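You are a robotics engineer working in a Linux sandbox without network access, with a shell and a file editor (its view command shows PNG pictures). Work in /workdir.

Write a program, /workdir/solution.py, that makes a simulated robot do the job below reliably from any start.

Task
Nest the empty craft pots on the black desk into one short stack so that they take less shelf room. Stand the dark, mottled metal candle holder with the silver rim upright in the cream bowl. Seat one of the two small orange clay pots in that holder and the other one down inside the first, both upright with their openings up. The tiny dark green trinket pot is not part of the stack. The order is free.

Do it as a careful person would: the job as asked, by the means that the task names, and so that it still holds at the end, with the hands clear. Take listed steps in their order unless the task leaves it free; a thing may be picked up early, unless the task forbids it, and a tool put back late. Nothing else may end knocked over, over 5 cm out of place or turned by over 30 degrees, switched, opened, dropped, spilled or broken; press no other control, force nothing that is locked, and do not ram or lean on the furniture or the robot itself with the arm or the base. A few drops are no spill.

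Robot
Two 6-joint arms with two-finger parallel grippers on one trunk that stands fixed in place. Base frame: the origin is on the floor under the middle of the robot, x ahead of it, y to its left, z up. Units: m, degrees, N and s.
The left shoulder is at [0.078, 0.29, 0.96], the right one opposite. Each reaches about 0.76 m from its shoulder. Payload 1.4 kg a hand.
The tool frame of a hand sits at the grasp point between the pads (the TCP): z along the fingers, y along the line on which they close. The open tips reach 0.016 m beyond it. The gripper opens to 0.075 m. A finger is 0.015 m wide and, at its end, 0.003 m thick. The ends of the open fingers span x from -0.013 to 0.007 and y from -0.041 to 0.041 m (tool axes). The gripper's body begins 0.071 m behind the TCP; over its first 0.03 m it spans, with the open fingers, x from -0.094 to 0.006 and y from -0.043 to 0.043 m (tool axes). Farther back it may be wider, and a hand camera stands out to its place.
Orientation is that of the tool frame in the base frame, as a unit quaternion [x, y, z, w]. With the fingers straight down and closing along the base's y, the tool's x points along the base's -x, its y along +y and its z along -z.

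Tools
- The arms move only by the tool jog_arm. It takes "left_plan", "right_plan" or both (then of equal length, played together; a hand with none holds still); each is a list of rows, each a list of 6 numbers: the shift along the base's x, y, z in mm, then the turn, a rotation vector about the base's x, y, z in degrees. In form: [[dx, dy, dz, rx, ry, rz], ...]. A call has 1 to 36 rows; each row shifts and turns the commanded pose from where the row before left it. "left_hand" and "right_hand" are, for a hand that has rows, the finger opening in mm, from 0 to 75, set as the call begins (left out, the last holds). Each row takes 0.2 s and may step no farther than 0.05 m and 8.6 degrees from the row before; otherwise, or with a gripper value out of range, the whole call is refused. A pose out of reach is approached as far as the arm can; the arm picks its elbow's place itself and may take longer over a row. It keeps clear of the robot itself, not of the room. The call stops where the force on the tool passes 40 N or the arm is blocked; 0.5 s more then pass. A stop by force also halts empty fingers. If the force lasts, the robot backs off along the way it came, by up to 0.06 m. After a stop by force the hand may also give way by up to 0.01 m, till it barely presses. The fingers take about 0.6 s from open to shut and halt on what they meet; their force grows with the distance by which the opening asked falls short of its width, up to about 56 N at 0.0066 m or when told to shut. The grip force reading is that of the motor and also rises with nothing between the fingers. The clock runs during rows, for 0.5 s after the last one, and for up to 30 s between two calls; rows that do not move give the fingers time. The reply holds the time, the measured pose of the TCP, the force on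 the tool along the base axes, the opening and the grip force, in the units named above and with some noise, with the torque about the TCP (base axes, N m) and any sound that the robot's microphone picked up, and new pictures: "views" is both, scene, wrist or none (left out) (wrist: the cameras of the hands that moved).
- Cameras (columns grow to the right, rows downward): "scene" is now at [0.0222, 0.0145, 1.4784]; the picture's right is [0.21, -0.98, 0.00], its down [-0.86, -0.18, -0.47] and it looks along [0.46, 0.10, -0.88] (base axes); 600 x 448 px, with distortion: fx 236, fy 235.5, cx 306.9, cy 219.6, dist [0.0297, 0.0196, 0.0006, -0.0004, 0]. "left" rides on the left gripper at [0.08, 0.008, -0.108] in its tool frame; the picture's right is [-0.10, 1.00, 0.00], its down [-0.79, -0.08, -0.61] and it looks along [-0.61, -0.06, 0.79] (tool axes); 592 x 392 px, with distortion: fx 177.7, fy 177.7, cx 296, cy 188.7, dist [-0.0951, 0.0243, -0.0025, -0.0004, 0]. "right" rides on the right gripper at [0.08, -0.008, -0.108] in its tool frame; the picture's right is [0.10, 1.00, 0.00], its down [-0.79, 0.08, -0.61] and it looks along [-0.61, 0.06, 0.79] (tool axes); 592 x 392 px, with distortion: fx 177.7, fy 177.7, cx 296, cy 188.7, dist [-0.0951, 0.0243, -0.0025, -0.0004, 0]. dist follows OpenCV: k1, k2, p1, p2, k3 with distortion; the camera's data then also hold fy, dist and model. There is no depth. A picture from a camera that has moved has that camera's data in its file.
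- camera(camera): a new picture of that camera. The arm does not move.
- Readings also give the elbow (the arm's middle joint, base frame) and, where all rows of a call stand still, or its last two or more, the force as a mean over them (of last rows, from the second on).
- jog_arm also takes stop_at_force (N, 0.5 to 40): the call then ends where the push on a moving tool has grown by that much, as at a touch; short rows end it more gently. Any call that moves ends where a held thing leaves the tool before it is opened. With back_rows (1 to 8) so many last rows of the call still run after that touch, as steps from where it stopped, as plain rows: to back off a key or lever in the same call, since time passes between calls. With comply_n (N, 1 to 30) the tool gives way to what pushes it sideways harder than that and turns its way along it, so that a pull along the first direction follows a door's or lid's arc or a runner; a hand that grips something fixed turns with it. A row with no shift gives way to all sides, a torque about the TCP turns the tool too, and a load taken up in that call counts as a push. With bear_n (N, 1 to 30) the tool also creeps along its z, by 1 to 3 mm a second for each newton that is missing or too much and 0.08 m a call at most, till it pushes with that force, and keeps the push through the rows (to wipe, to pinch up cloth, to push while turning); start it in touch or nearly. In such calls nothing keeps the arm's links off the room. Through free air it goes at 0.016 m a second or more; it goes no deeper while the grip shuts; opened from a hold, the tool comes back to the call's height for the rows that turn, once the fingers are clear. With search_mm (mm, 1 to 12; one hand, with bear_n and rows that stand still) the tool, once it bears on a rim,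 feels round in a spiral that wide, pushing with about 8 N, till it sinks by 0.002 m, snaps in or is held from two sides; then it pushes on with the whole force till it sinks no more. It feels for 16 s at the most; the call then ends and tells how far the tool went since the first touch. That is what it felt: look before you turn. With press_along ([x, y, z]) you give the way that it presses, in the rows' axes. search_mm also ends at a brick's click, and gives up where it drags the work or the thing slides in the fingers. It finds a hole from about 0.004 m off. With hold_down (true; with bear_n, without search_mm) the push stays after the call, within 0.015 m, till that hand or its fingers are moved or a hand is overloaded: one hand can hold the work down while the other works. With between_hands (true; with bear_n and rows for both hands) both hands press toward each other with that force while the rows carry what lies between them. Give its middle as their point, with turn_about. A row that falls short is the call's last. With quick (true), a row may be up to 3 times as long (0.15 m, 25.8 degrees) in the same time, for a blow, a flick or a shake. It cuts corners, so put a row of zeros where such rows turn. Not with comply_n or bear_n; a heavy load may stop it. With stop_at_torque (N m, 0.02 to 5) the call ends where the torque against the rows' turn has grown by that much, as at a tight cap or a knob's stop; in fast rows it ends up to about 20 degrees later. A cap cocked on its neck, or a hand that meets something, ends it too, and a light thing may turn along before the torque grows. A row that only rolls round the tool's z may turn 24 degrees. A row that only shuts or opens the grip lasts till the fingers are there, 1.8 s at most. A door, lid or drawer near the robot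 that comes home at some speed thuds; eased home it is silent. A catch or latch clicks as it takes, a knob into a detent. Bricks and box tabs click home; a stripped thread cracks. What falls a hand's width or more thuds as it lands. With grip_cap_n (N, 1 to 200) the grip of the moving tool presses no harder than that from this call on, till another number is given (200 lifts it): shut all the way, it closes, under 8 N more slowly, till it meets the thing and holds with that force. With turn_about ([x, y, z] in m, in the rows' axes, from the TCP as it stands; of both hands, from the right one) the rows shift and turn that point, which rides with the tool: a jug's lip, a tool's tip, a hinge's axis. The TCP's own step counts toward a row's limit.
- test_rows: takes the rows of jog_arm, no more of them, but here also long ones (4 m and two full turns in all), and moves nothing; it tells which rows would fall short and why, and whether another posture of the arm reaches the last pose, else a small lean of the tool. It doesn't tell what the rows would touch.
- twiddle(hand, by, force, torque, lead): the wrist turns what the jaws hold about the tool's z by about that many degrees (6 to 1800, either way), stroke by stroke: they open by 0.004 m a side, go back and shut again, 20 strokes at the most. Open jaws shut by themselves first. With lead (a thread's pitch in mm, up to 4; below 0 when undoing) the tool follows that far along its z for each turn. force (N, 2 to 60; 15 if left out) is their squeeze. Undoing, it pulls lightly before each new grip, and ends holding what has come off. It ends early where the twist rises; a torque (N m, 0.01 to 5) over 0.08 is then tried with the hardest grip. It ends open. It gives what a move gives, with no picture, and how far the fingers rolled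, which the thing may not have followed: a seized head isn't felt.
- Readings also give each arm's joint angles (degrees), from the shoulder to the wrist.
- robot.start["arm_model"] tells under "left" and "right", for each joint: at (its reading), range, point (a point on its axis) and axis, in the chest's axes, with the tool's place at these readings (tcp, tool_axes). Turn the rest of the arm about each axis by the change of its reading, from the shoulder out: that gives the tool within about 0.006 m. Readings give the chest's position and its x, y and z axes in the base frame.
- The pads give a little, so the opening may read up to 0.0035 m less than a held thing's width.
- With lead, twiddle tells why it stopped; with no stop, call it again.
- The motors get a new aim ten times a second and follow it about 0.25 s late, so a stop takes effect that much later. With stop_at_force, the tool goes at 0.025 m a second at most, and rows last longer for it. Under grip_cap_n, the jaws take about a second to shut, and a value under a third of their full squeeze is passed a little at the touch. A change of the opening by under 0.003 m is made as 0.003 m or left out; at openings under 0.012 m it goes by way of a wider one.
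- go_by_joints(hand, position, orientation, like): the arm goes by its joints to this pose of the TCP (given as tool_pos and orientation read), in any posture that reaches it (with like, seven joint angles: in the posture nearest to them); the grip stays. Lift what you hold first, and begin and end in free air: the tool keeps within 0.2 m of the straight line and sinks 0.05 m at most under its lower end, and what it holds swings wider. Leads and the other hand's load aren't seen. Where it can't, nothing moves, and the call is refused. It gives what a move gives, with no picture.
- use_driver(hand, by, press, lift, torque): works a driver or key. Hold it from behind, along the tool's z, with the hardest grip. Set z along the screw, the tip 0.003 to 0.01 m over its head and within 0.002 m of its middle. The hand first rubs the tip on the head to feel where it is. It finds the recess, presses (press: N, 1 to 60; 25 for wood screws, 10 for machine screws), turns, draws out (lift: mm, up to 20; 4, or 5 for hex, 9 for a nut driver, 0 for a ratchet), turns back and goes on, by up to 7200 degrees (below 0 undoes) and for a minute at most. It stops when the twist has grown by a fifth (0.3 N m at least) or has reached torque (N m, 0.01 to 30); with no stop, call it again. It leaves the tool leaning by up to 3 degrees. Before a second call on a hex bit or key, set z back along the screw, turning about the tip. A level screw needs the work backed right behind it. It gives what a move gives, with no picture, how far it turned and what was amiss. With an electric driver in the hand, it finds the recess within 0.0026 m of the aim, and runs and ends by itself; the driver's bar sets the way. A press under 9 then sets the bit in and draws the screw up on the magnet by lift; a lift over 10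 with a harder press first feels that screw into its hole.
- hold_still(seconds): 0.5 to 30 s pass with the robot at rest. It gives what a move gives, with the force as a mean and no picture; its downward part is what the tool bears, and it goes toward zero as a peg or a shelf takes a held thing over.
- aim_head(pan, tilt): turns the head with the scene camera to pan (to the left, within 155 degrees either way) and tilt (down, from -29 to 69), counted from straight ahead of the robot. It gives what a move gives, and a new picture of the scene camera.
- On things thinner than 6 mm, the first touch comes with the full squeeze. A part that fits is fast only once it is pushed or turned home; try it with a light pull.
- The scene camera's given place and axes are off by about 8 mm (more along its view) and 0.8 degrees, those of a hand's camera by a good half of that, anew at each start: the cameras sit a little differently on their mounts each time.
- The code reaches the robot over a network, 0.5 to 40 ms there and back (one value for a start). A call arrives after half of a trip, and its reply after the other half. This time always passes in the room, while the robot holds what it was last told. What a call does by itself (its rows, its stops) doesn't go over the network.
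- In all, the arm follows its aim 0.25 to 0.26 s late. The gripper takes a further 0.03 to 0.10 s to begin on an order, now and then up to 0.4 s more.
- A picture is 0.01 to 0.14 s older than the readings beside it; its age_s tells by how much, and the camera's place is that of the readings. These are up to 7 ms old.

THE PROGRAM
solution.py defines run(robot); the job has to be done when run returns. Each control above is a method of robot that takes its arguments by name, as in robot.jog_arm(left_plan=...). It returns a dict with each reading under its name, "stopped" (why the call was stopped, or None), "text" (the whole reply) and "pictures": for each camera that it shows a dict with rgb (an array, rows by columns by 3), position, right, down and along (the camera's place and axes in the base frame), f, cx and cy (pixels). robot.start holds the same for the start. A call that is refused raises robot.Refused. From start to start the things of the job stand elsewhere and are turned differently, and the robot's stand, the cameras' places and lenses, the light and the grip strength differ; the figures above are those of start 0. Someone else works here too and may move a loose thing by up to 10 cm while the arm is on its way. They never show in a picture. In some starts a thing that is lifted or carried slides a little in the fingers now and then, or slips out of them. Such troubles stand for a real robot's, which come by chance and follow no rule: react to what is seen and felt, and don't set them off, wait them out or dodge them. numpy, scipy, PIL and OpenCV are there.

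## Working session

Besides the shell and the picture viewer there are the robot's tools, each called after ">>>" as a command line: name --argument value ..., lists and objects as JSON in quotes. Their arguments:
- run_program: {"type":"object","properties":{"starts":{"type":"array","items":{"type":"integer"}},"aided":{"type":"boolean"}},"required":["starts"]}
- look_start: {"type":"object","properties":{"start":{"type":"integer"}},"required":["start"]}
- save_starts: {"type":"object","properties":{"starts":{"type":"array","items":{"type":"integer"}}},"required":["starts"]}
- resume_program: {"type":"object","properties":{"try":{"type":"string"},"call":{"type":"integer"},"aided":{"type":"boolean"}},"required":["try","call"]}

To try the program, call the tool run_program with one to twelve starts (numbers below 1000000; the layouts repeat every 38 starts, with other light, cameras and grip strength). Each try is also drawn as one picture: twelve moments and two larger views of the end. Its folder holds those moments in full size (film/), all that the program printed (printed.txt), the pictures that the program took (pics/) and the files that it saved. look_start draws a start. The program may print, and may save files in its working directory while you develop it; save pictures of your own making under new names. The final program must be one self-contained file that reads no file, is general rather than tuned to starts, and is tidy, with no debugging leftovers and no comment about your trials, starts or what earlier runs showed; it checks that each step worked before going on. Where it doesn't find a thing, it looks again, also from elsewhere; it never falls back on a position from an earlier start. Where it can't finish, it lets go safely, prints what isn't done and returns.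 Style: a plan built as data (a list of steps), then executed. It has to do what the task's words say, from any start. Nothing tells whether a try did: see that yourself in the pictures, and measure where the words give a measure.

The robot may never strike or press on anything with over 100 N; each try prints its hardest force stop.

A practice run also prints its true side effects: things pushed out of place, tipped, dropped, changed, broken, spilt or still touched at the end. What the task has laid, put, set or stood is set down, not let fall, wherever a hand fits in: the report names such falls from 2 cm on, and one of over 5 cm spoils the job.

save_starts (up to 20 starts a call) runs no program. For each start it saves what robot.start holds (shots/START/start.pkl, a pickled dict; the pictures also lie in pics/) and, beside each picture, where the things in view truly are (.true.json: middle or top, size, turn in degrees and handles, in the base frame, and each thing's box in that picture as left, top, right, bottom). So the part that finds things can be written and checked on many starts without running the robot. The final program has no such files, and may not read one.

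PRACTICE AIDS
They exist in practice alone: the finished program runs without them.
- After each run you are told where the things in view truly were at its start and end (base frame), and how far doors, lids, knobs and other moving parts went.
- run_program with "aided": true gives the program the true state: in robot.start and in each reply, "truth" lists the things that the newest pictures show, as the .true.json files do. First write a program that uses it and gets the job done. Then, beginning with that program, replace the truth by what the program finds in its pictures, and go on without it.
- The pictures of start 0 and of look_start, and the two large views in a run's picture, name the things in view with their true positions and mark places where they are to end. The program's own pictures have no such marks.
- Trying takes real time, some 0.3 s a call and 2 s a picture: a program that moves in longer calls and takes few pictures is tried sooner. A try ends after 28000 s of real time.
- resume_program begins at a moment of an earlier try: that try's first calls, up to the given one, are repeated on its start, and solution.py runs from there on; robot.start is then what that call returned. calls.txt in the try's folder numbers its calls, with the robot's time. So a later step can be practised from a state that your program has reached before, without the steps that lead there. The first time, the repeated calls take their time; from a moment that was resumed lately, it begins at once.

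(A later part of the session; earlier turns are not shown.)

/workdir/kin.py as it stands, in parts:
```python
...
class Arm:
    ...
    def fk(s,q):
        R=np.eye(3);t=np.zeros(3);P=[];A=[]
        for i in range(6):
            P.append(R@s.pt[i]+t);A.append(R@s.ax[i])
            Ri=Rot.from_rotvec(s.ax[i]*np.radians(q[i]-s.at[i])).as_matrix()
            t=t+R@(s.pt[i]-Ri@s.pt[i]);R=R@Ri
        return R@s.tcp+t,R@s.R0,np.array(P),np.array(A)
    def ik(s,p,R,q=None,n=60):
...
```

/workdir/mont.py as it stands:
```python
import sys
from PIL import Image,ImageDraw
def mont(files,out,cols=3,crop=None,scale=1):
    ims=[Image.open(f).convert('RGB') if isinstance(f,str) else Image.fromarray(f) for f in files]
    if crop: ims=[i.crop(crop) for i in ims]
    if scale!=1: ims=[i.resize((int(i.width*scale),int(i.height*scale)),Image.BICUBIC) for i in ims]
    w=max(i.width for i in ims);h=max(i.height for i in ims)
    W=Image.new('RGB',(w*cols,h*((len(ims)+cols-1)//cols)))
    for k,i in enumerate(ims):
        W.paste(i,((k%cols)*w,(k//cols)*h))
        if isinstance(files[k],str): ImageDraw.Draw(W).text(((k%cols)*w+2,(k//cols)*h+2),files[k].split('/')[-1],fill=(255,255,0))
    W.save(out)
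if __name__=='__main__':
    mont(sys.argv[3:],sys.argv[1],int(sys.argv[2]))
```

View /workdir/v/a.png

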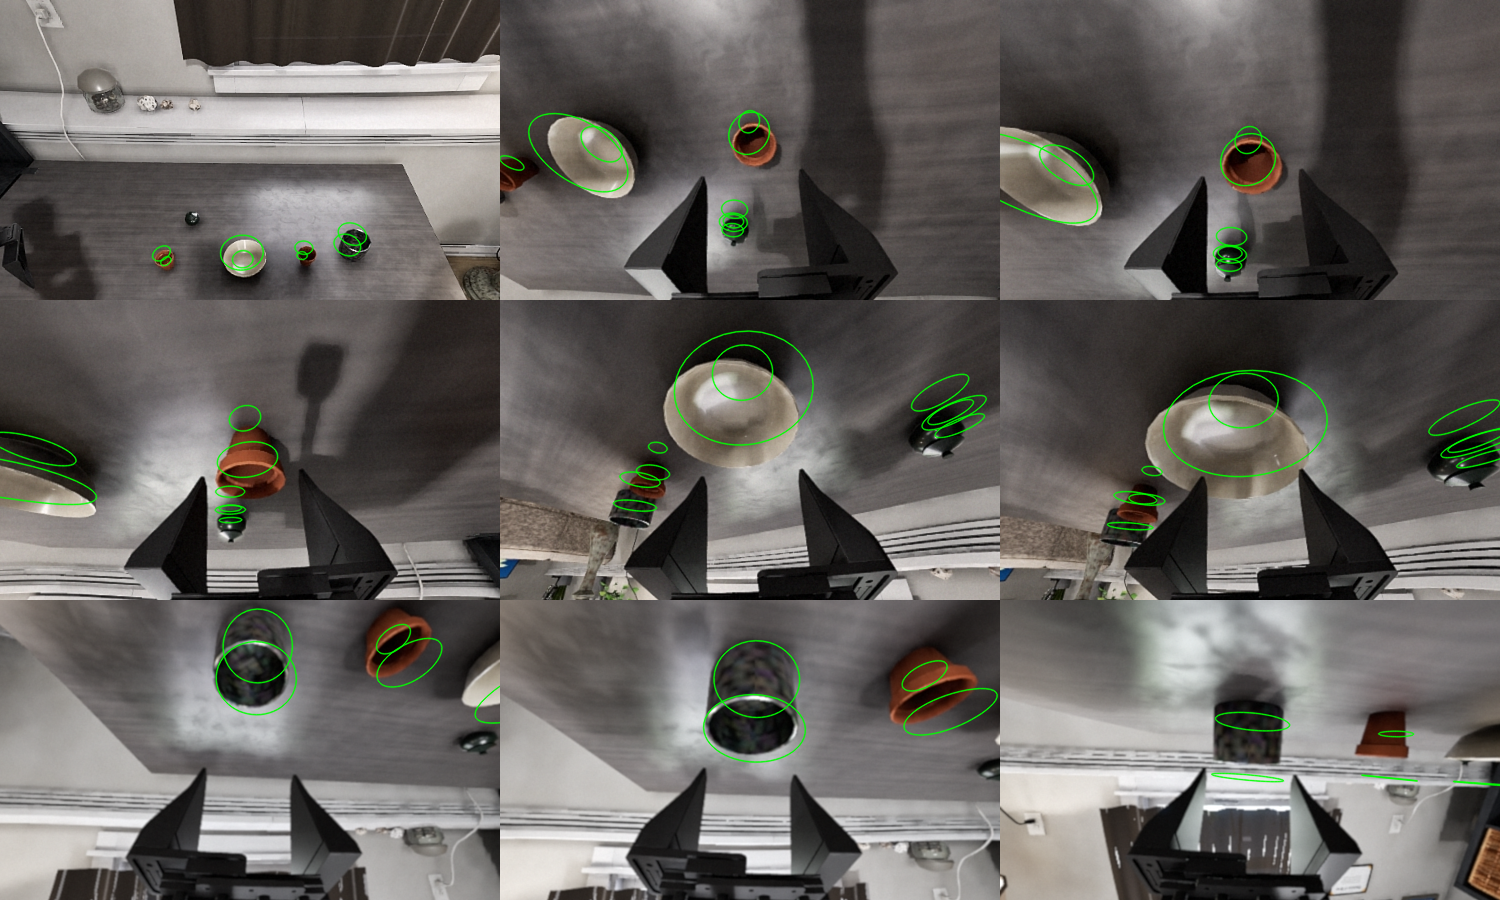

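```bash
cd /workdir; cat > collect.py <<'E'
import numpy as np, pickle
from scipy.spatial.transform import Rotation as Rot
def pose(yaw,tilt,roll=0):
    D=np.diag([-1.,1,-1])
    return (Rot.from_euler('z',yaw,degrees=True)*Rot.from_euler('y',-tilt,degrees=True)).as_matrix()@D@Rot.from_euler('z',roll,degrees=True).as_matrix()
def run(robot):
    s=robot.start
    cmd={h:[np.array(s[h+'_tool_pos']),Rot.from_quat(s[h+'_orientation']).as_matrix()] for h in('left','right')}
    log=[]
    def go(h,p,R,views='wrist',tag='',**k):
        p=np.array(p,float)
        d=p-cmd[h][0];r=Rot.from_matrix(R@cmd[h][1].T).as_rotvec(degrees=True)
        n=int(max(np.linalg.norm(d)/0.03,np.linalg.norm(r)/7))+1
        rows=[list(np.r_[d*1000,r]/n)]*n+[[0]*6]*2
        o=robot.jog_arm(**{h+'_plan':rows},views=views,**k)
        cmd[h]=[p,R]
        e=np.array(o[h+'_tool_pos'])-p
        if o['stopped'] or np.linalg.norm(e)>0.015: print('go',h,p,'err',np.round(e,4),o['stopped'])
        o['tag']=tag;o['cmd']=(p,R);log.append(o);return o
    park={'left':([0.25,0.5,1.02],pose(30,20)),'right':([0.25,-0.5,1.02],pose(-30,20))}
    for h in park: go(h,*park[h],tag='park')
    o=robot.aim_head(pan=0,tilt=52);o['tag']='scene';log.append(o)
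    T=o['truth']
    g=lambda n:[np.array(t['centre']) for t in T if t['name']==n]
    things=[('bowl',g('sorting bowl')[0]),('holder',g('votive holder')[0])]+[('pot',p) for p in g('small clay pot')]
    def polar(h,p):
        d=p[:2]-[0.06,0.3 if h=='left' else -0.3];return np.hypot(*d),np.degrees(np.arctan2(d[1],d[0]))
    def look(h,p,z,back,tag,extra=0,**k):
        r,y=polar(h,p);u=np.array([np.cos(np.radians(y)),np.sin(np.radians(y)),0])
        back=max(back,r-0.69)
        tilt=min(55,np.interp(r-back+0.02+max(0,z-0.8)*0.2,[.485,.57,.61,.65,.69,.72],[0,20,30,40,50,60])+extra)
        return go(h,np.r_[p[:2],z]-back*u,pose(y,tilt),tag=tag,**k)
    for h in park:
        for n,p in things:
            if polar(h,p)[0]>polar('left' if h=='right' else 'right',p)[0]:continue
            look(h,p,0.95,0.08,n+'_far')
            look(h,p,0.88,0.01,n+'_mid')
            look(h,p,0.845 if n=='holder' else 0.83,0.0,n+'_near')
            look(h,p,0.93,0.03,'',views='none')
        go(h,*park[h],tag='park',**{h+'_hand':30})
    pickle.dump(log,open('log.pkl','wb'))
E
cp collect.py solution.py
```

```text
(no output)
```

>>> run_program --starts '[0,2,3,5,6,8,10,13,19,23,30,33]' --aided true

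```text
start 0: the program ran to its end; ended at 46 s after 21 calls; force stops 0; side effects: none; picture: runs/004_start0/film.png
truly, at the start (base frame, m): votive holder middle [0.665, -0.056, 0.771], turned 109.0 degrees; sorting bowl middle [0.539, 0.188, 0.762], turned -6.0 degrees; small clay pot middle [0.542, -0.031, 0.763], turned 15.0 degrees; small clay pot middle [0.378, 0.333, 0.763], turned 70.0 degrees; trinket pot lid middle [0.444, 0.447, 0.781], turned -45.0 degrees; trinket pot middle [0.444, 0.447, 0.757], turned -45.0 degrees
truly, at the end (base frame, m): votive holder middle [0.621, 0.005, 0.771], turned 110.0 degrees; sorting bowl middle [0.539, 0.188, 0.762], turned -6.0 degrees; small clay pot middle [0.542, -0.031, 0.763], turned 15.0 degrees; small clay pot middle [0.378, 0.333, 0.763], turned 70.0 degrees; trinket pot lid middle [0.444, 0.447, 0.781], turned -45.0 degrees; trinket pot middle [0.444, 0.447, 0.757], turned -45.0 degrees
go right [ 0.47214275 -0.06998672  0.95      ] err [0.0518 0.0274 0.0073] None

start 2: the program ran to its end; ended at 51 s after 21 calls; force stops 0; side effects: none; picture: runs/004_start2/film.png
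truly, at the start (base frame, m): votive holder middle [0.508, -0.103, 0.771], turned 172.0 degrees; sorting bowl middle [0.694, -0.107, 0.762], turned -75.0 degrees; small clay pot middle [0.451, 0.024, 0.763], turned -67.0 degrees; small clay pot middle [0.682, 0.083, 0.763], turned -28.0 degrees
truly, at the end (base frame, m): votive holder middle [0.508, -0.103, 0.771], turned 172.0 degrees; sorting bowl middle [0.694, -0.107, 0.762], turned -75.0 degrees; small clay pot middle [0.451, 0.024, 0.763], turned -67.0 degrees; small clay pot middle [0.682, 0.083, 0.763], turned -28.0 degrees; printer head clean button middle [0.188, 0.857, 0.91], slid to -0.0 (shut 0.0, open 0.003); printer test page button middle [0.188, 0.887, 0.91], slid to -0.0 (shut 0.0, open 0.003); printer copy button middle [0.188, 0.917, 0.91], slid to -0.0 (shut 0.0, open 0.003); printer ink door middle [0.015, 0.833, 0.855], turned to -0.0 degrees (shut 0.0, open 90.0)
truly, parts that move: printer head clean button slides from 0 (shut) to 3 (open) mm: -0 at the start, -0 to -0 on the way, -0 at the end; printer test page button slides from 0 (shut) to 3 (open) mm: -0 at the start, -0 to -0 on the way, -0 at the end; printer copy button slides from 0 (shut) to 3 (open) mm: -0 at the start, -0 to -0 on the way, -0 at the end; printer ink door turns from 0 (shut) to 90 (open) degrees: -0 at the start, -0 to -0 on the way, -0 at the end

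start 3: the program ran to its end; ended at 50 s after 21 calls; force stops 0; side effects: none; picture: runs/004_start3/film.png
truly, at the start (base frame, m): votive holder middle [0.82, -0.186, 0.771], turned -154.0 degrees; sorting bowl middle [0.684, -0.001, 0.762], turned 141.0 degrees; small clay pot middle [0.605, -0.156, 0.763], turned -22.0 degrees; small clay pot middle [0.637, 0.136, 0.763], turned -99.0 degrees
truly, at the end (base frame, m): votive holder middle [0.82, -0.186, 0.771], turned -154.0 degrees; sorting bowl middle [0.684, -0.001, 0.762], turned 141.0 degrees; small clay pot middle [0.605, -0.156, 0.763], turned -22.0 degrees; small clay pot middle [0.637, 0.136, 0.763], turned -99.0 degrees
go left [0.56004796 0.15787198 0.95      ] err [-0.0041  0.0014 -0.0176] None
go right [ 0.74088509 -0.19786724  0.95      ] err [-0.0122  0.0142 -0.0122] None
go right [ 0.74236608 -0.19764509  0.88      ] err [-0.0128  0.0157 -0.0052] None
go right [ 0.74236608 -0.19764509  0.845     ] err [-0.0068  0.0158  0.0111] None
go right [ 0.74236608 -0.19764509  0.93      ] err [-0.0097  0.0159 -0.0181] None
go right [ 0.5276543 -0.1764363  0.95     ] err [-0.0091  0.0148 -0.0045] None
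go right [ 0.59533179 -0.15855454  0.88      ] err [-0.0082  0.0182  0.0044] None
go right [ 0.605 -0.156  0.83 ] err [-0.008   0.0183  0.0066] None
go right [ 0.57599536 -0.16366361  0.93      ] err [-0.0084  0.0168 -0.0044] None
go right [ 0.25 -0.5   1.02] err [-0.0096  0.0183 -0.0035] None

start 5: the program ran to its end; ended at 49 s after 21 calls; force stops 0; side effects: none; picture: runs/004_start5/film.png
truly, at the start (base frame, m): votive holder middle [0.696, -0.238, 0.771], turned -106.0 degrees; sorting bowl middle [0.648, -0.023, 0.762], turned -160.0 degrees; small clay pot middle [0.402, -0.017, 0.763], turned -117.0 degrees; small clay pot middle [0.515, 0.182, 0.763], turned -8.0 degrees; trinket pot lid middle [0.472, 0.26, 0.781], turned -45.0 degrees; trinket pot middle [0.472, 0.26, 0.757], turned -45.0 degrees
truly, at the end (base frame, m): votive holder middle [0.696, -0.238, 0.771], turned -106.0 degrees; sorting bowl middle [0.648, -0.023, 0.762], turned -160.0 degrees; small clay pot middle [0.402, -0.017, 0.763], turned -117.0 degrees; small clay pot middle [0.515, 0.182, 0.763], turned -8.0 degrees; trinket pot lid middle [0.472, 0.26, 0.781], turned -45.0 degrees; trinket pot middle [0.472, 0.26, 0.757], turned -45.0 degrees

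start 6: the program ran to its end; ended at 44 s after 21 calls; force stops 0; side effects: none; picture: runs/004_start6/film.png
truly, at the start (base frame, m): votive holder middle [0.571, -0.207, 0.771], turned -89.0 degrees; sorting bowl middle [0.52, 0.109, 0.762], turned -127.0 degrees; small clay pot middle [0.326, 0.07, 0.763], turned 114.0 degrees; small clay pot middle [0.377, 0.194, 0.763], turned 169.0 degrees
truly, at the end (base frame, m): votive holder middle [0.571, -0.207, 0.771], turned -89.0 degrees; sorting bowl middle [0.561, 0.145, 0.762], turned -127.0 degrees; small clay pot middle [0.326, 0.07, 0.763], turned 114.0 degrees; small clay pot middle [0.377, 0.194, 0.763], turned 169.0 degrees; printer head clean button middle [0.088, 0.857, 0.91], slid to -0.0 (shut 0.0, open 0.003); printer test page button middle [0.088, 0.887, 0.91], slid to -0.0 (shut 0.0, open 0.003)
truly, parts that move: printer head clean button slides from 0 (shut) to 3 (open) mm: -0 at the start, -0 to -0 on the way, -0 at the end; printer test page button slides from 0 (shut) to 3 (open) mm: -0 at the start, -0 to -0 on the way, -0 at the end
go left [0.44611589 0.13967797 0.95      ] err [ 0.0184 -0.0049 -0.0006] None
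go left [0.49229346 0.12050424 0.93      ] err [ 0.0302 -0.0104  0.0048] None
go right [ 0.56116161 -0.20879055  0.88      ] err [-0.009  -0.0127  0.011 ] None
go right [ 0.571 -0.207  0.845] err [-0.0099 -0.013   0.0103] None
go right [ 0.54148483 -0.21237165  0.93      ] err [-0.0107 -0.0118 -0.0008] None
go right [ 0.25 -0.5   1.02] err [-0.012  -0.0112 -0.0048] None

start 8: the program ran to its end; ended at 48 s after 21 calls; force stops 0; side effects: none; picture: runs/004_start8/film.png
truly, at the start (base frame, m): votive holder middle [0.538, -0.09, 0.771], turned -142.0 degrees; sorting bowl middle [0.723, 0.02, 0.762], turned 133.0 degrees; small clay pot middle [0.399, 0.053, 0.763], turned -170.0 degrees; small clay pot middle [0.495, 0.251, 0.763], turned -23.0 degrees
truly, at the end (base frame, m): votive holder middle [0.538, -0.09, 0.771], turned -142.0 degrees; sorting bowl middle [0.723, 0.02, 0.762], turned 133.0 degrees; small clay pot middle [0.39, 0.149, 0.763], turned -165.0 degrees; small clay pot middle [0.495, 0.251, 0.763], turned -23.0 degrees

start 10: the program ran to its end; ended at 49 s after 21 calls; force stops 0; side effects: none; picture: runs/004_start10/film.png
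truly, at the start (base frame, m): votive holder middle [0.767, -0.022, 0.771], turned 58.0 degrees; sorting bowl middle [0.753, 0.193, 0.762], turned 138.0 degrees; small clay pot middle [0.636, 0.021, 0.763], turned 133.0 degrees; small clay pot middle [0.617, 0.223, 0.763], turned -125.0 degrees; trinket pot lid middle [0.617, 0.405, 0.781], turned -45.0 degrees; trinket pot middle [0.617, 0.405, 0.757], turned -45.0 degrees
truly, at the end (base frame, m): votive holder middle [0.767, -0.022, 0.771], turned 58.0 degrees; sorting bowl middle [0.753, 0.193, 0.762], turned 138.0 degrees; small clay pot middle [0.636, 0.021, 0.763], turned 133.0 degrees; small clay pot middle [0.617, 0.223, 0.763], turned -125.0 degrees
go right [ 0.70214122 -0.04750317  0.93      ] err [-0.0033 -0.0009 -0.0192] None

start 13: the program ran to its end; ended at 47 s after 21 calls; force stops 0; side effects: none; picture: runs/004_start13/film.png
truly, at the start (base frame, m): votive holder middle [0.718, -0.04, 0.771], turned -153.0 degrees; sorting bowl middle [0.598, 0.324, 0.762], turned 139.0 degrees; small clay pot middle [0.423, -0.011, 0.763], turned 6.0 degrees; small clay pot middle [0.39, 0.309, 0.763], turned 50.0 degrees; trinket pot lid middle [0.46, 0.431, 0.781], turned -45.0 degrees; trinket pot middle [0.46, 0.431, 0.757], turned -45.0 degrees
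truly, at the end (base frame, m): votive holder middle [0.718, -0.04, 0.771], turned -153.0 degrees; sorting bowl middle [0.598, 0.324, 0.762], turned 139.0 degrees; small clay pot middle [0.423, -0.011, 0.763], turned 6.0 degrees; small clay pot middle [0.39, 0.309, 0.763], turned 50.0 degrees; trinket pot lid middle [0.46, 0.431, 0.781], turned -45.0 degrees; trinket pot middle [0.46, 0.431, 0.757], turned -45.0 degrees

start 19: the program ran to its end; ended at 50 s after 21 calls; force stops 0; side effects: none; picture: runs/004_start19/film.png
truly, at the start (base frame, m): votive holder middle [0.806, -0.137, 0.771], turned 166.0 degrees; sorting bowl middle [0.743, 0.19, 0.762], turned 172.0 degrees; small clay pot middle [0.582, -0.067, 0.763], turned 158.0 degrees; small clay pot middle [0.547, 0.057, 0.763], turned 115.0 degrees; trinket pot lid middle [0.569, 0.356, 0.781], turned -45.0 degrees; trinket pot middle [0.569, 0.356, 0.757], turned -45.0 degrees
truly, at the end (base frame, m): votive holder middle [0.806, -0.137, 0.771], turned 166.0 degrees; sorting bowl middle [0.743, 0.19, 0.762], turned 172.0 degrees; small clay pot middle [0.582, -0.067, 0.763], turned 158.0 degrees; small clay pot middle [0.547, 0.057, 0.763], turned 115.0 degrees; trinket pot lid middle [0.569, 0.356, 0.781], turned -45.0 degrees; power strip cord middle [0.422, 0.867, 0.831]; trinket pot middle [0.569, 0.356, 0.757], turned -45.0 degrees
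go right [ 0.73409636 -0.15271085  0.845     ] err [-0.0015 -0.0038  0.0146] None

start 23: the program ran to its end; ended at 49 s after 21 calls; force stops 0; side effects: none; picture: runs/004_start23/film.png
truly, at the start (base frame, m): votive holder middle [0.484, -0.293, 0.771], turned 82.0 degrees; sorting bowl middle [0.655, -0.043, 0.762], turned -104.0 degrees; small clay pot middle [0.468, -0.169, 0.763], turned 113.0 degrees; small clay pot middle [0.599, 0.125, 0.763], turned 180.0 degrees
truly, at the end (base frame, m): votive holder middle [0.484, -0.293, 0.771], turned 82.0 degrees; sorting bowl middle [0.655, -0.043, 0.762], turned -104.0 degrees; small clay pot middle [0.468, -0.169, 0.763], turned 113.0 degrees; small clay pot middle [0.599, 0.125, 0.763], turned 180.0 degrees; printer head clean button middle [0.138, 0.707, 0.91], slid to -0.0 (shut 0.0, open 0.003); printer test page button middle [0.138, 0.737, 0.91], slid to -0.0 (shut 0.0, open 0.003); printer copy button middle [0.138, 0.767, 0.91], slid to -0.0 (shut 0.0, open 0.003); printer ink door middle [-0.035, 0.683, 0.855], turned to -0.0 degrees (shut 0.0, open 90.0); printer power button middle [0.138, 0.887, 0.91], slid to -0.0 (shut 0.0, open 0.003); rattan basket middle [0.466, 0.788, 1.25], turned 0.0 degrees
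truly, parts that move: printer head clean button slides from 0 (shut) to 3 (open) mm: -0 at the start, -0 to -0 on the way, -0 at the end; printer test page button slides from 0 (shut) to 3 (open) mm: -0 at the start, -0 to -0 on the way, -0 at the end; printer copy button slides from 0 (shut) to 3 (open) mm: -0 at the start, -0 to -0 on the way, -0 at the end; printer ink door turns from 0 (shut) to 90 (open) degrees: -0 at the start, -0 to -0 on the way, -0 at the end; printer power button slides from 0 (shut) to 3 (open) mm: -0 at the start, -0 to -0 on the way, -0 at the end
go left [0.52291002 0.14970454 0.95      ] err [ 0.0339 -0.0102  0.0179] None

start 30: the program ran to its end; ended at 49 s after 21 calls; force stops 0; side effects: none; picture: runs/004_start30/film.png
truly, at the start (base frame, m): votive holder middle [0.412, -0.245, 0.771], turned 125.0 degrees; sorting bowl middle [0.525, -0.026, 0.762], turned -90.0 degrees; small clay pot middle [0.367, 0.015, 0.763], turned 9.0 degrees; small clay pot middle [0.667, 0.111, 0.763], turned 12.0 degrees
truly, at the end (base frame, m): votive holder middle [0.412, -0.245, 0.771], turned 125.0 degrees; sorting bowl middle [0.525, -0.026, 0.762], turned -90.0 degrees; small clay pot middle [0.367, 0.015, 0.763], turned 9.0 degrees; small clay pot middle [0.667, 0.111, 0.763], turned 12.0 degrees

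start 33: the program ran to its end; ended at 48 s after 21 calls; force stops 0; side effects: none; picture: runs/004_start33/film.png
truly, at the start (base frame, m): votive holder middle [0.525, -0.183, 0.771], turned -71.0 degrees; sorting bowl middle [0.75, 0.047, 0.762], turned 115.0 degrees; small clay pot middle [0.453, -0.009, 0.763], turned -152.0 degrees; small clay pot middle [0.485, 0.197, 0.763], turned 105.0 degrees
truly, at the end (base frame, m): votive holder middle [0.525, -0.183, 0.771], turned -71.0 degrees; sorting bowl middle [0.75, 0.047, 0.762], turned 115.0 degrees; small clay pot middle [0.453, -0.009, 0.763], turned -152.0 degrees; small clay pot middle [0.485, 0.197, 0.763], turned 105.0 degrees; printer head clean button middle [0.238, 0.907, 0.91], slid to -0.0 (shut 0.0, open 0.003)
truly, parts that move: printer head clean button slides from 0 (shut) to 3 (open) mm: -0 at the start, -0 to -0 on the way, -0 at the end
go right [ 0.4959068  -0.19032022  0.93      ] err [ 0.0256  0.0063 -0.0095] None
go right [ 0.42889002 -0.02685242  0.93      ] err [ 0.012   0.0077 -0.0088] None
```

```bash
cd /workdir; cat > t2.py <<'E'
import pickle,numpy as np
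from kin import *
for s in (0,3,6,23,33):
    log=pickle.load(open(f'runs/004_start{s}/log.pkl','rb'))
    for i,o in enumerate(log):
        if 'cmd' not in o: continue
        p,R=o['cmd'];h='left' if np.linalg.norm(o['left_tool_pos']-p)<np.linalg.norm(o['right_tool_pos']-p) else 'right'
        e=o[h+'_tool_pos']-p
        extra=[l for l in o['text'].split('\n') if not l.startswith(('t:','left_','right_','chest','head','left joints','right joints'))]
        if s in(0,6) and i>8 or extra or np.linalg.norm(e)>0.02: print(s,i,h,o['tag'],np.round(p,3),np.round(e*1000),o[h+'_joint angles'],o[h+'_mean force'],o['t'],extra)
E
python3 t2.py; python3 -c "
from mont import mont;import glob
f=[sorted(glob.glob(f'runs/004_start{s}/pics/*scene.png'))[-1] for s in (0,2,3,5,6,8,10,13,19,23,30,33)]
mont(f,'v/a.png',3,crop=(0,80,600,380))"
```

```text
0 9 left pot_near [0.378 0.333 0.83 ] [ 3. -3.  4.] [-5.4, 27.3, 0.0, 104.8, 47.1, 90.1, 0.6] [0.41, -0.17, 1.98] 20.9 []
0 10 left  [0.348 0.33  0.93 ] [-2. -2. -5.] [-5.6, 14.9, 0.0, 100.4, 65.4, 90.1, 0.4] [0.16, -0.4, -2.19] 22.6 []
0 11 left park [0.25 0.5  1.02] [-1. -0. -4.] [-47.4, -7.1, 0.0, 102.7, 65.5, 84.5, -16.2] [0.71, -0.24, -0.64] 25.1 []
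0 12 right holder_far [ 0.591 -0.086  0.95 ] [ 1. -3. 10.] [21.7, 51.1, 0.0, 39.6, 54.5, 90.4, 0.3] [-8.37, -3.85, -2.44] 29.9 []
0 13 right holder_mid [ 0.656 -0.06   0.88 ] [ 1. -2.  6.] [21.9, 57.9, 0.0, 50.2, 24.5, 90.5, 0.3] [-3.31, -1.54, 0.64] 31.6 []
0 14 right holder_near [ 0.665 -0.056  0.845] [ 0. -1.  5.] [21.9, 62.1, 0.0, 50.9, 18.7, 90.5, 0.3] [0.44, -0.13, 1.09] 33.0 []
0 15 right  [ 0.637 -0.067  0.93 ] [ -2.  -2. -13.] [21.9, 53.9, 0.0, 48.5, 33.9, 90.2, 0.1] [0.22, 0.26, -2.28] 34.7 []
0 16 right pot_far [ 0.472 -0.07   0.95 ] [52. 27.  7.] [29.1, 55.1, 0.0, 29.2, 72.0, 90.2, 0.0] [-9.16, -5.43, -8.28] 36.8 []
0 17 right pot_mid [ 0.533 -0.036  0.88 ] [-1. -1. -9.] [29.2, 58.7, 0.0, 42.0, 58.8, 90.4, 0.1] [12.75, 6.57, 0.66] 38.6 []
0 18 right pot_near [ 0.542 -0.031  0.83 ] [ 2.  0. 11.] [29.2, 60.0, 0.0, 46.6, 50.5, 90.4, 0.2] [-0.38, -0.44, 2.19] 39.9 []
0 19 right  [ 0.516 -0.046  0.93 ] [-1. -2.  3.] [29.1, 54.3, 0.0, 35.6, 70.0, 90.3, 0.0] [-7.23, -3.85, -3.07] 41.6 []
0 20 right park [ 0.25 -0.5   1.02] [-3.  0. -2.] [-47.6, -7.6, 0.0, 102.9, 65.6, 84.4, -16.4] [-2.36, 3.22, -3.2] 46.2 []Traceback (most recent call last):
  File "/workdir/t2.py", line 10, in <module>
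    if s in(0,6) and i>8 or extra or np.linalg.norm(e)>0.02: print(s,i,h,o['tag'],np.round(p,3),np.round(e*1000),o[h+'_joint angles'],o[h+'_mean force'],o['t'],extra)
                                                                                                                                      ~^^^^^^^^^^^^^^^^^
KeyError: 'right_mean force'
```

View /workdir/v/a.png

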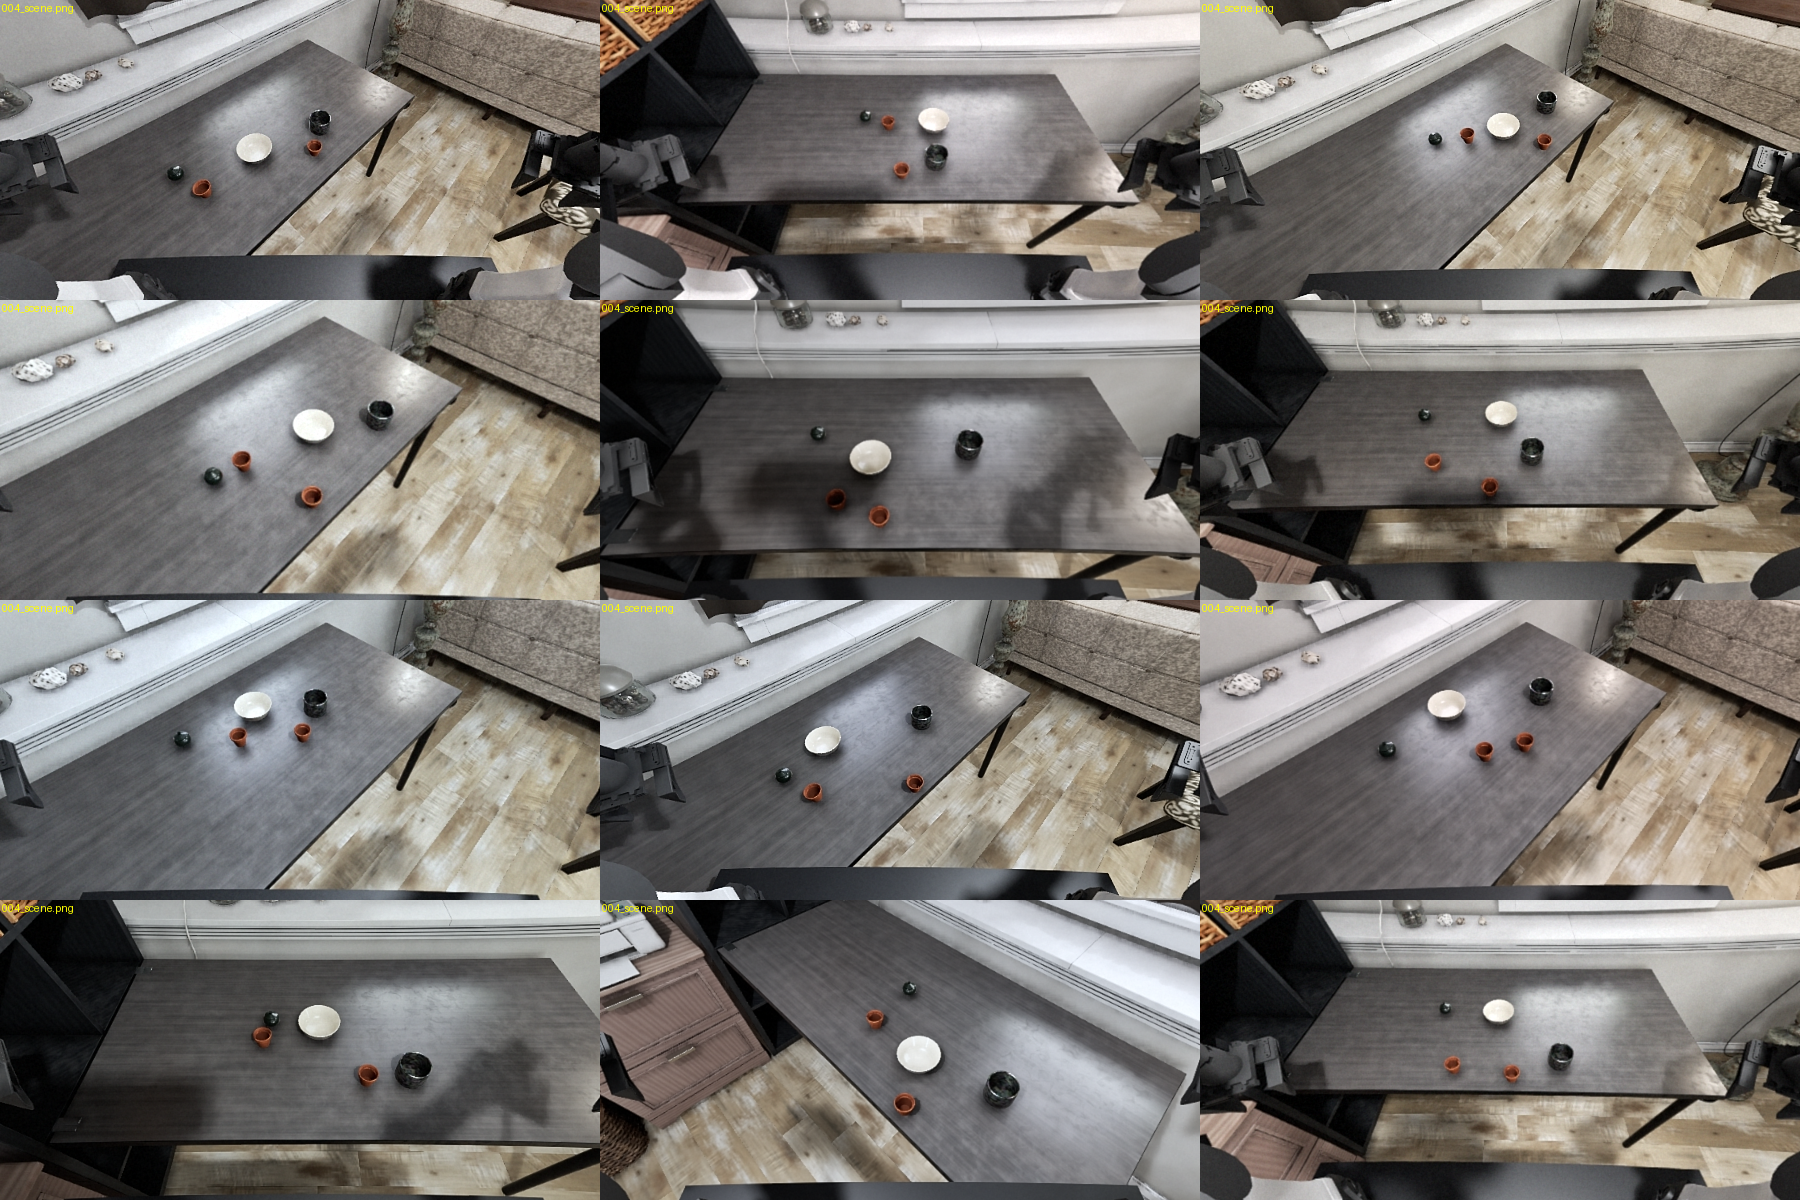

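```bash
cd /workdir; cat > t2.py <<'E'
import pickle,numpy as np
from kin import *
for s in (0,3,6,23,33):
    log=pickle.load(open(f'runs/004_start{s}/log.pkl','rb'))
    st=pickle.load(open(f'shots/{s}/start.pkl','rb'))
    for i,o in enumerate(log):
        if 'cmd' not in o: continue
        p,R=o['cmd'];h='left' if np.linalg.norm(o['left_tool_pos']-p)<np.linalg.norm(o['right_tool_pos']-p) else 'right'
        e=o[h+'_tool_pos']-p
        extra=[l for l in o['text'].split('\n') if not l.startswith(('t:','left_','right_','chest','head','left joints','right joints'))]
        q,err=Arm(st,h).ik(p,R)
        er=Rot.from_matrix(Rot.from_quat(o[h+'_orientation']).as_matrix()@R.T).as_rotvec(degrees=True)
        if (s==6 and 12<i<19) or extra or np.linalg.norm(e)>0.022 and (s!=3 or i<14): print(s,i,h,o['tag'],np.round(p,3),np.round(e*1000),np.round(er),o[h+'_joint angles'],np.round(q),round(err,3),o.get(h+'_mean force'),o['t'],extra)
E
python3 t2.py
```

```text
0 16 right pot_far [ 0.472 -0.07   0.95 ] [52. 27.  7.] [  7. -13.  -0.] [29.1, 55.1, 0.0, 29.2, 72.0, 90.2, 0.0] [29. 59. 22. 88. 90. -0.] 0.014 [-9.16, -5.43, -8.28] 36.8 []
3 12 right holder_far [ 0.741 -0.198  0.95 ] [-12.  14. -12.] [-0.  2.  1.] [9.9, 70.6, 0.0, 17.4, 38.5, 90.0, 0.0] [ 9. 75.  8. 41. 90. -0.] 0.006 None 33.6 ['right hand out of reach, approached as far as the arm can: row 7 (row 7: the arm is stretched; short by 0.019 m and 2.0 degrees)']
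6 6 left  [0.492 0.121 0.93 ] [ 30. -10.   5.] [-3. -8.  0.] [22.4, 55.9, 0.0, 31.7, 77.5, 90.2, 0.1] [23. 56. 32. 85. 90.  0.] 0.0 [-10.55, 5.05, -5.96] 15.6 []
6 13 left pot_near [0.377 0.194 0.83 ] [ 0. -1.  5.] [ 0. -0.  0.] [18.7, 29.9, 0.0, 100.6, 49.1, 90.2, 0.3] [ 19.  31. 101.  49.  90.   0.] 0.0 [1.09, -1.29, 1.8] 27.9 []
6 14 left  [0.349 0.204 0.93 ] [-2.  1. -5.] [0. 1. 0.] [18.6, 18.0, 0.0, 96.4, 66.5, 90.2, 0.2] [19. 17. 96. 67. 90.  0.] 0.0 [0.9, -0.64, -2.03] 29.6 []
6 15 left park [0.25 0.5  1.02] [-2. -1. -0.] [0. 0. 0.] [-47.5, -7.4, 0.0, 102.2, 66.2, 84.5, -16.5] [-47.  -7. 102.  66.  84. -16.] 0.0 [-1.75, -2.77, -2.54] 32.7 []
6 16 right holder_far [ 0.492 -0.221  0.95 ] [  9. -11.   1.] [ 1. -6. -2.] [8.9, 47.8, 0.0, 42.9, 82.4, 90.5, 0.5] [10. 58. 23. 88. 90. -0.] 0.051 None 35.9 ['right hand out of reach, approached as far as the arm can: row 13 (row 13: joint 4 at its end (1 is at the shoulder); short by 0.015 m and 2.0 degrees)']
6 17 right holder_mid [ 0.561 -0.209  0.88 ] [ -9. -13.  11.] [ 0. -2. -2.] [9.1, 50.1, 0.0, 52.6, 61.4, 90.1, 0.4] [10. 57. 42. 67. 90. -0.] 0.0 [0.93, -0.01, 2.07] 37.6 []
6 18 right holder_near [ 0.571 -0.207  0.845] [-10. -13.  10.] [ 0. -1. -2.] [9.1, 52.8, 0.0, 55.8, 54.9, 90.2, 0.4] [10. 60. 45. 60. 90. -0.] 0.0 [-4.48, -1.16, 1.17] 38.9 []
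23 3 left pot_far [0.523 0.15  0.95 ] [ 34. -10.  18.] [ -3. -10.   1.] [18.0, 56.2, 0.0, 24.1, 77.2, 90.4, 0.5] [18. 59. 21. 87. 90. -0.] 0.0 [-8.32, 3.02, -4.37] 12.1 []
33 15 right  [ 0.496 -0.19   0.93 ] [ 26.   6. -10.] [ 1. -6. -0.] [14.1, 55.8, 0.0, 35.0, 80.8, 90.1, 0.0] [14. 56. 33. 88. 90.  0.] 0.004 [-2.66, -1.22, -4.46] 36.5 []
```

```bash
cd /workdir; cat > t3.py <<'E'
import pickle,numpy as np
from kin import *
np.set_printoptions(precision=2,suppress=True,linewidth=200)
for s in (2,5,8,10,13,19,30):
    log=pickle.load(open(f'runs/004_start{s}/log.pkl','rb'))
    st=pickle.load(open(f'shots/{s}/start.pkl','rb'))
    A={h:Arm(st,h) for h in('left','right')};last={h:A[h].at for h in A};D={h:[] for h in A}
    for i,o in enumerate(log):
        if 'cmd' not in o: continue
        p,R=o['cmd'];h='left' if np.linalg.norm(o['left_tool_pos']-p)<np.linalg.norm(o['right_tool_pos']-p) else 'right'
        qr=np.array(o[h+'_joint angles'])[[0,1,3,4,5,6]]
        q,err=A[h].ik(p,R,qr)
        x=A[h].fk(qr)[0]-o[h+'_tool_pos']
        qm,_=A[h].ik(np.array(o[h+'_tool_pos']),Rot.from_quat(o[h+'_orientation']).as_matrix(),qr)
        if s==2: print(h,'dq',q-last[h],'lag',q-qm,'fk',x*1000)
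        D[h].append((q-last[h],q-qm));last[h]=q
    for h in D:
        d=np.array(D[h]);out=[]
        for j in range(6):
            up=d[d[:,0,j]>2,1,j];dn=d[d[:,0,j]<-2,1,j]
            out.append('%.2f/%.2f'%(np.median(up) if len(up) else 9,np.median(dn) if len(dn) else 9))
        print(s,h,*out)
E
python3 t3.py
```

```text
left dq [-87.82 -17.39  19.42 -20.96  -6.11 -56.81] lag [-0.13  0.08 -0.15 -0.42 -0.5  -0.13] fk [-0.2   0.09 -0.14]
right dq [-72.3  -13.08  15.73 -21.56  -5.47 -41.28] lag [-0.1   0.34 -0.68 -0.23 -0.61 -0.45] fk [ 0.17 -0.   -0.29]
left dq [ 82.63  47.76 -45.68  17.07   5.88  16.43] lag [ 0.25  0.37 -0.19  0.22 -0.25 -0.16] fk [ 0.06 -0.27  0.48]
left dq [  0.    16.4  -14.01  -7.    -0.     0.  ] lag [ 0.1   0.65 -0.38 -0.03 -0.22 -0.16] fk [0.06 0.   0.38]
left dq [-0.    4.08  3.62 -7.69 -0.    0.  ] lag [ 0.08  0.45  0.86 -0.58 -0.25 -0.18] fk [-0.11  0.27 -0.  ]
left dq [  0.    -4.98 -13.18  19.56  -0.    -0.  ] lag [ 0.15 -0.6  -1.15  0.   -0.2  -0.01] fk [-0.3  -0.15  0.25]
left dq [-15.98  -2.68   4.87 -33.68  -0.     0.  ] lag [-0.16 -1.15  3.37 -2.63 -0.4   0.13] fk [-0.17 -0.04  0.73]
left dq [  0.     5.49  12.78 -32.27  -0.     0.  ] lag [-0.18  0.36  1.45 -1.68 -0.26  0.17] fk [ 0.04 -0.24  0.25]
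left dq [ 0.    6.3  -0.72 -5.57  0.   -0.  ] lag [-0.22  0.55  0.38 -1.28 -0.34  0.14] fk [ 0.1   0.43 -0.23]
left dq [ -0.   -11.15  -3.02  16.66  -0.     0.  ] lag [-0.17 -1.27  0.08  0.08 -0.15  0.12] fk [0.08 0.08 0.17]
left dq [-66.65 -61.22  55.35  32.91  -5.87 -16.43] lag [-0.13  0.29 -0.34  0.39 -0.54 -0.19] fk [ 0.19 -0.03  0.29]
right dq [ 64.34  60.44 -63.74 -13.23   5.87  16.42] lag [ 0.18  0.54  0.04 -0.02 -0.27 -0.34] fk [-0.02 -0.38  0.28]
right dq [  0.     5.94  12.12 -32.06   0.    -0.  ] lag [ 0.15  0.89 -0.15 -0.71 -0.26 -0.19] fk [-0.04  0.68  0.3 ]
right dq [ 0.    6.4  -0.93 -5.47  0.   -0.  ] lag [ 0.13  0.55  0.01 -1.29 -0.15 -0.19] fk [-0.04 -0.14 -0.08]
right dq [ -0.   -11.39  -2.57  16.45  -0.    -0.  ] lag [ 0.1  -0.19 -1.72  1.02 -0.13 -0.15] fk [ 0.28 -0.21 -0.29]
right dq [ 6.8  -9.92  3.05 54.05 -0.   -0.  ] lag [ 0.14 -0.74 -0.09  0.31 -0.24  0.06] fk [-0.14  0.11 -0.11]
right dq [  0.    12.74  -7.92 -11.98   0.     0.  ] lag [ 0.11  0.83 -0.54 -0.1  -0.14 -0.14] fk [-0.41 -0.33 -0.25]
right dq [-0.    2.56  3.08 -6.34  0.   -0.  ] lag [ 0.03  1.   -0.26  0.03 -0.18 -0.08] fk [-0.24  0.05  0.12]
right dq [ -0.    -3.14 -13.35  19.55  -0.    -0.  ] lag [ 0.08  0.62 -1.81  0.93 -0.13 -0.09] fk [-0.   -0.43 -0.41]
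right dq [-71.15 -63.62  70.25 -20.98  -5.87 -16.42] lag [-0.09 -0.06  0.05  0.05 -0.74 -0.32] fk [-0.25 -0.11 -0.01]
2 left 0.25/-0.13 0.45/-0.60 0.86/-0.28 0.15/-0.93 -0.25/-0.52 -0.16/-0.16
2 right 0.16/-0.10 0.83/-0.06 -0.15/-1.13 0.93/-0.10 -0.27/-0.67 -0.34/-0.38
5 left 0.19/-0.01 0.90/0.24 0.35/-0.49 0.65/-0.82 -0.19/-0.23 -0.09/-0.25
5 right 0.01/-0.15 1.27/-0.43 -0.32/-1.16 0.86/0.08 -0.47/-0.40 -0.37/-0.06
8 left 0.02/-0.24 1.02/-0.12 -0.67/-0.67 0.31/-0.10 -0.21/-0.50 -0.35/-0.18
8 right 0.73/0.88 7.06/0.44 -3.90/-14.95 3.33/2.00 -0.68/-0.14 -0.41/0.89
10 left 0.16/-0.16 0.88/0.04 -0.51/-0.58 0.46/-0.29 -0.29/-0.16 -0.31/0.15
10 right 0.01/0.34 1.05/0.26 0.23/-4.69 1.90/-0.24 -0.53/-0.06 -0.03/0.42
13 left 0.80/0.80 2.55/1.07 -1.81/-4.49 0.80/1.19 -0.05/0.11 0.02/0.25
13 right 0.30/0.08 0.99/-0.34 0.01/-0.56 0.56/-0.21 -0.42/-0.30 -0.00/-0.01
19 left 0.14/-0.25 1.35/0.13 -0.54/-1.51 0.29/0.17 -0.34/-0.44 -0.15/-0.41
19 right 0.36/0.38 2.97/1.98 -2.96/-5.46 3.90/1.35 -0.08/-0.32 -0.54/0.33
30 left 0.18/-0.17 0.43/-0.22 -0.02/-0.69 0.46/-0.34 -0.30/-0.36 -0.39/-0.35
30 right 0.56/0.72 2.82/0.76 -1.33/-5.13 1.54/0.60 -0.42/-0.07 -0.79/0.04
```

```bash
cd /workdir; cat > ds.py <<'E'
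import pickle,glob,numpy as np
def views(pat='runs/004_start*'):
    for d in sorted(glob.glob(pat),key=lambda d:int(d.split('start')[1])):
        for o in pickle.load(open(d+'/log.pkl','rb')):
            for n,p in o['pictures'].items():
                yield int(d.split('start')[1]),o['tag'],n,p,o
E
python3 -c "
from ds import *;from mont import mont
V=list(views())
ims=[p['rgb'] for s,t,n,p,o in V if t=='holder_mid']+[p['rgb'] for s,t,n,p,o in V if t=='bowl_mid']
mont(ims,'v/a.png',6,crop=(166,0,426,230),scale=1.1)"
```

```text
(no output)
```

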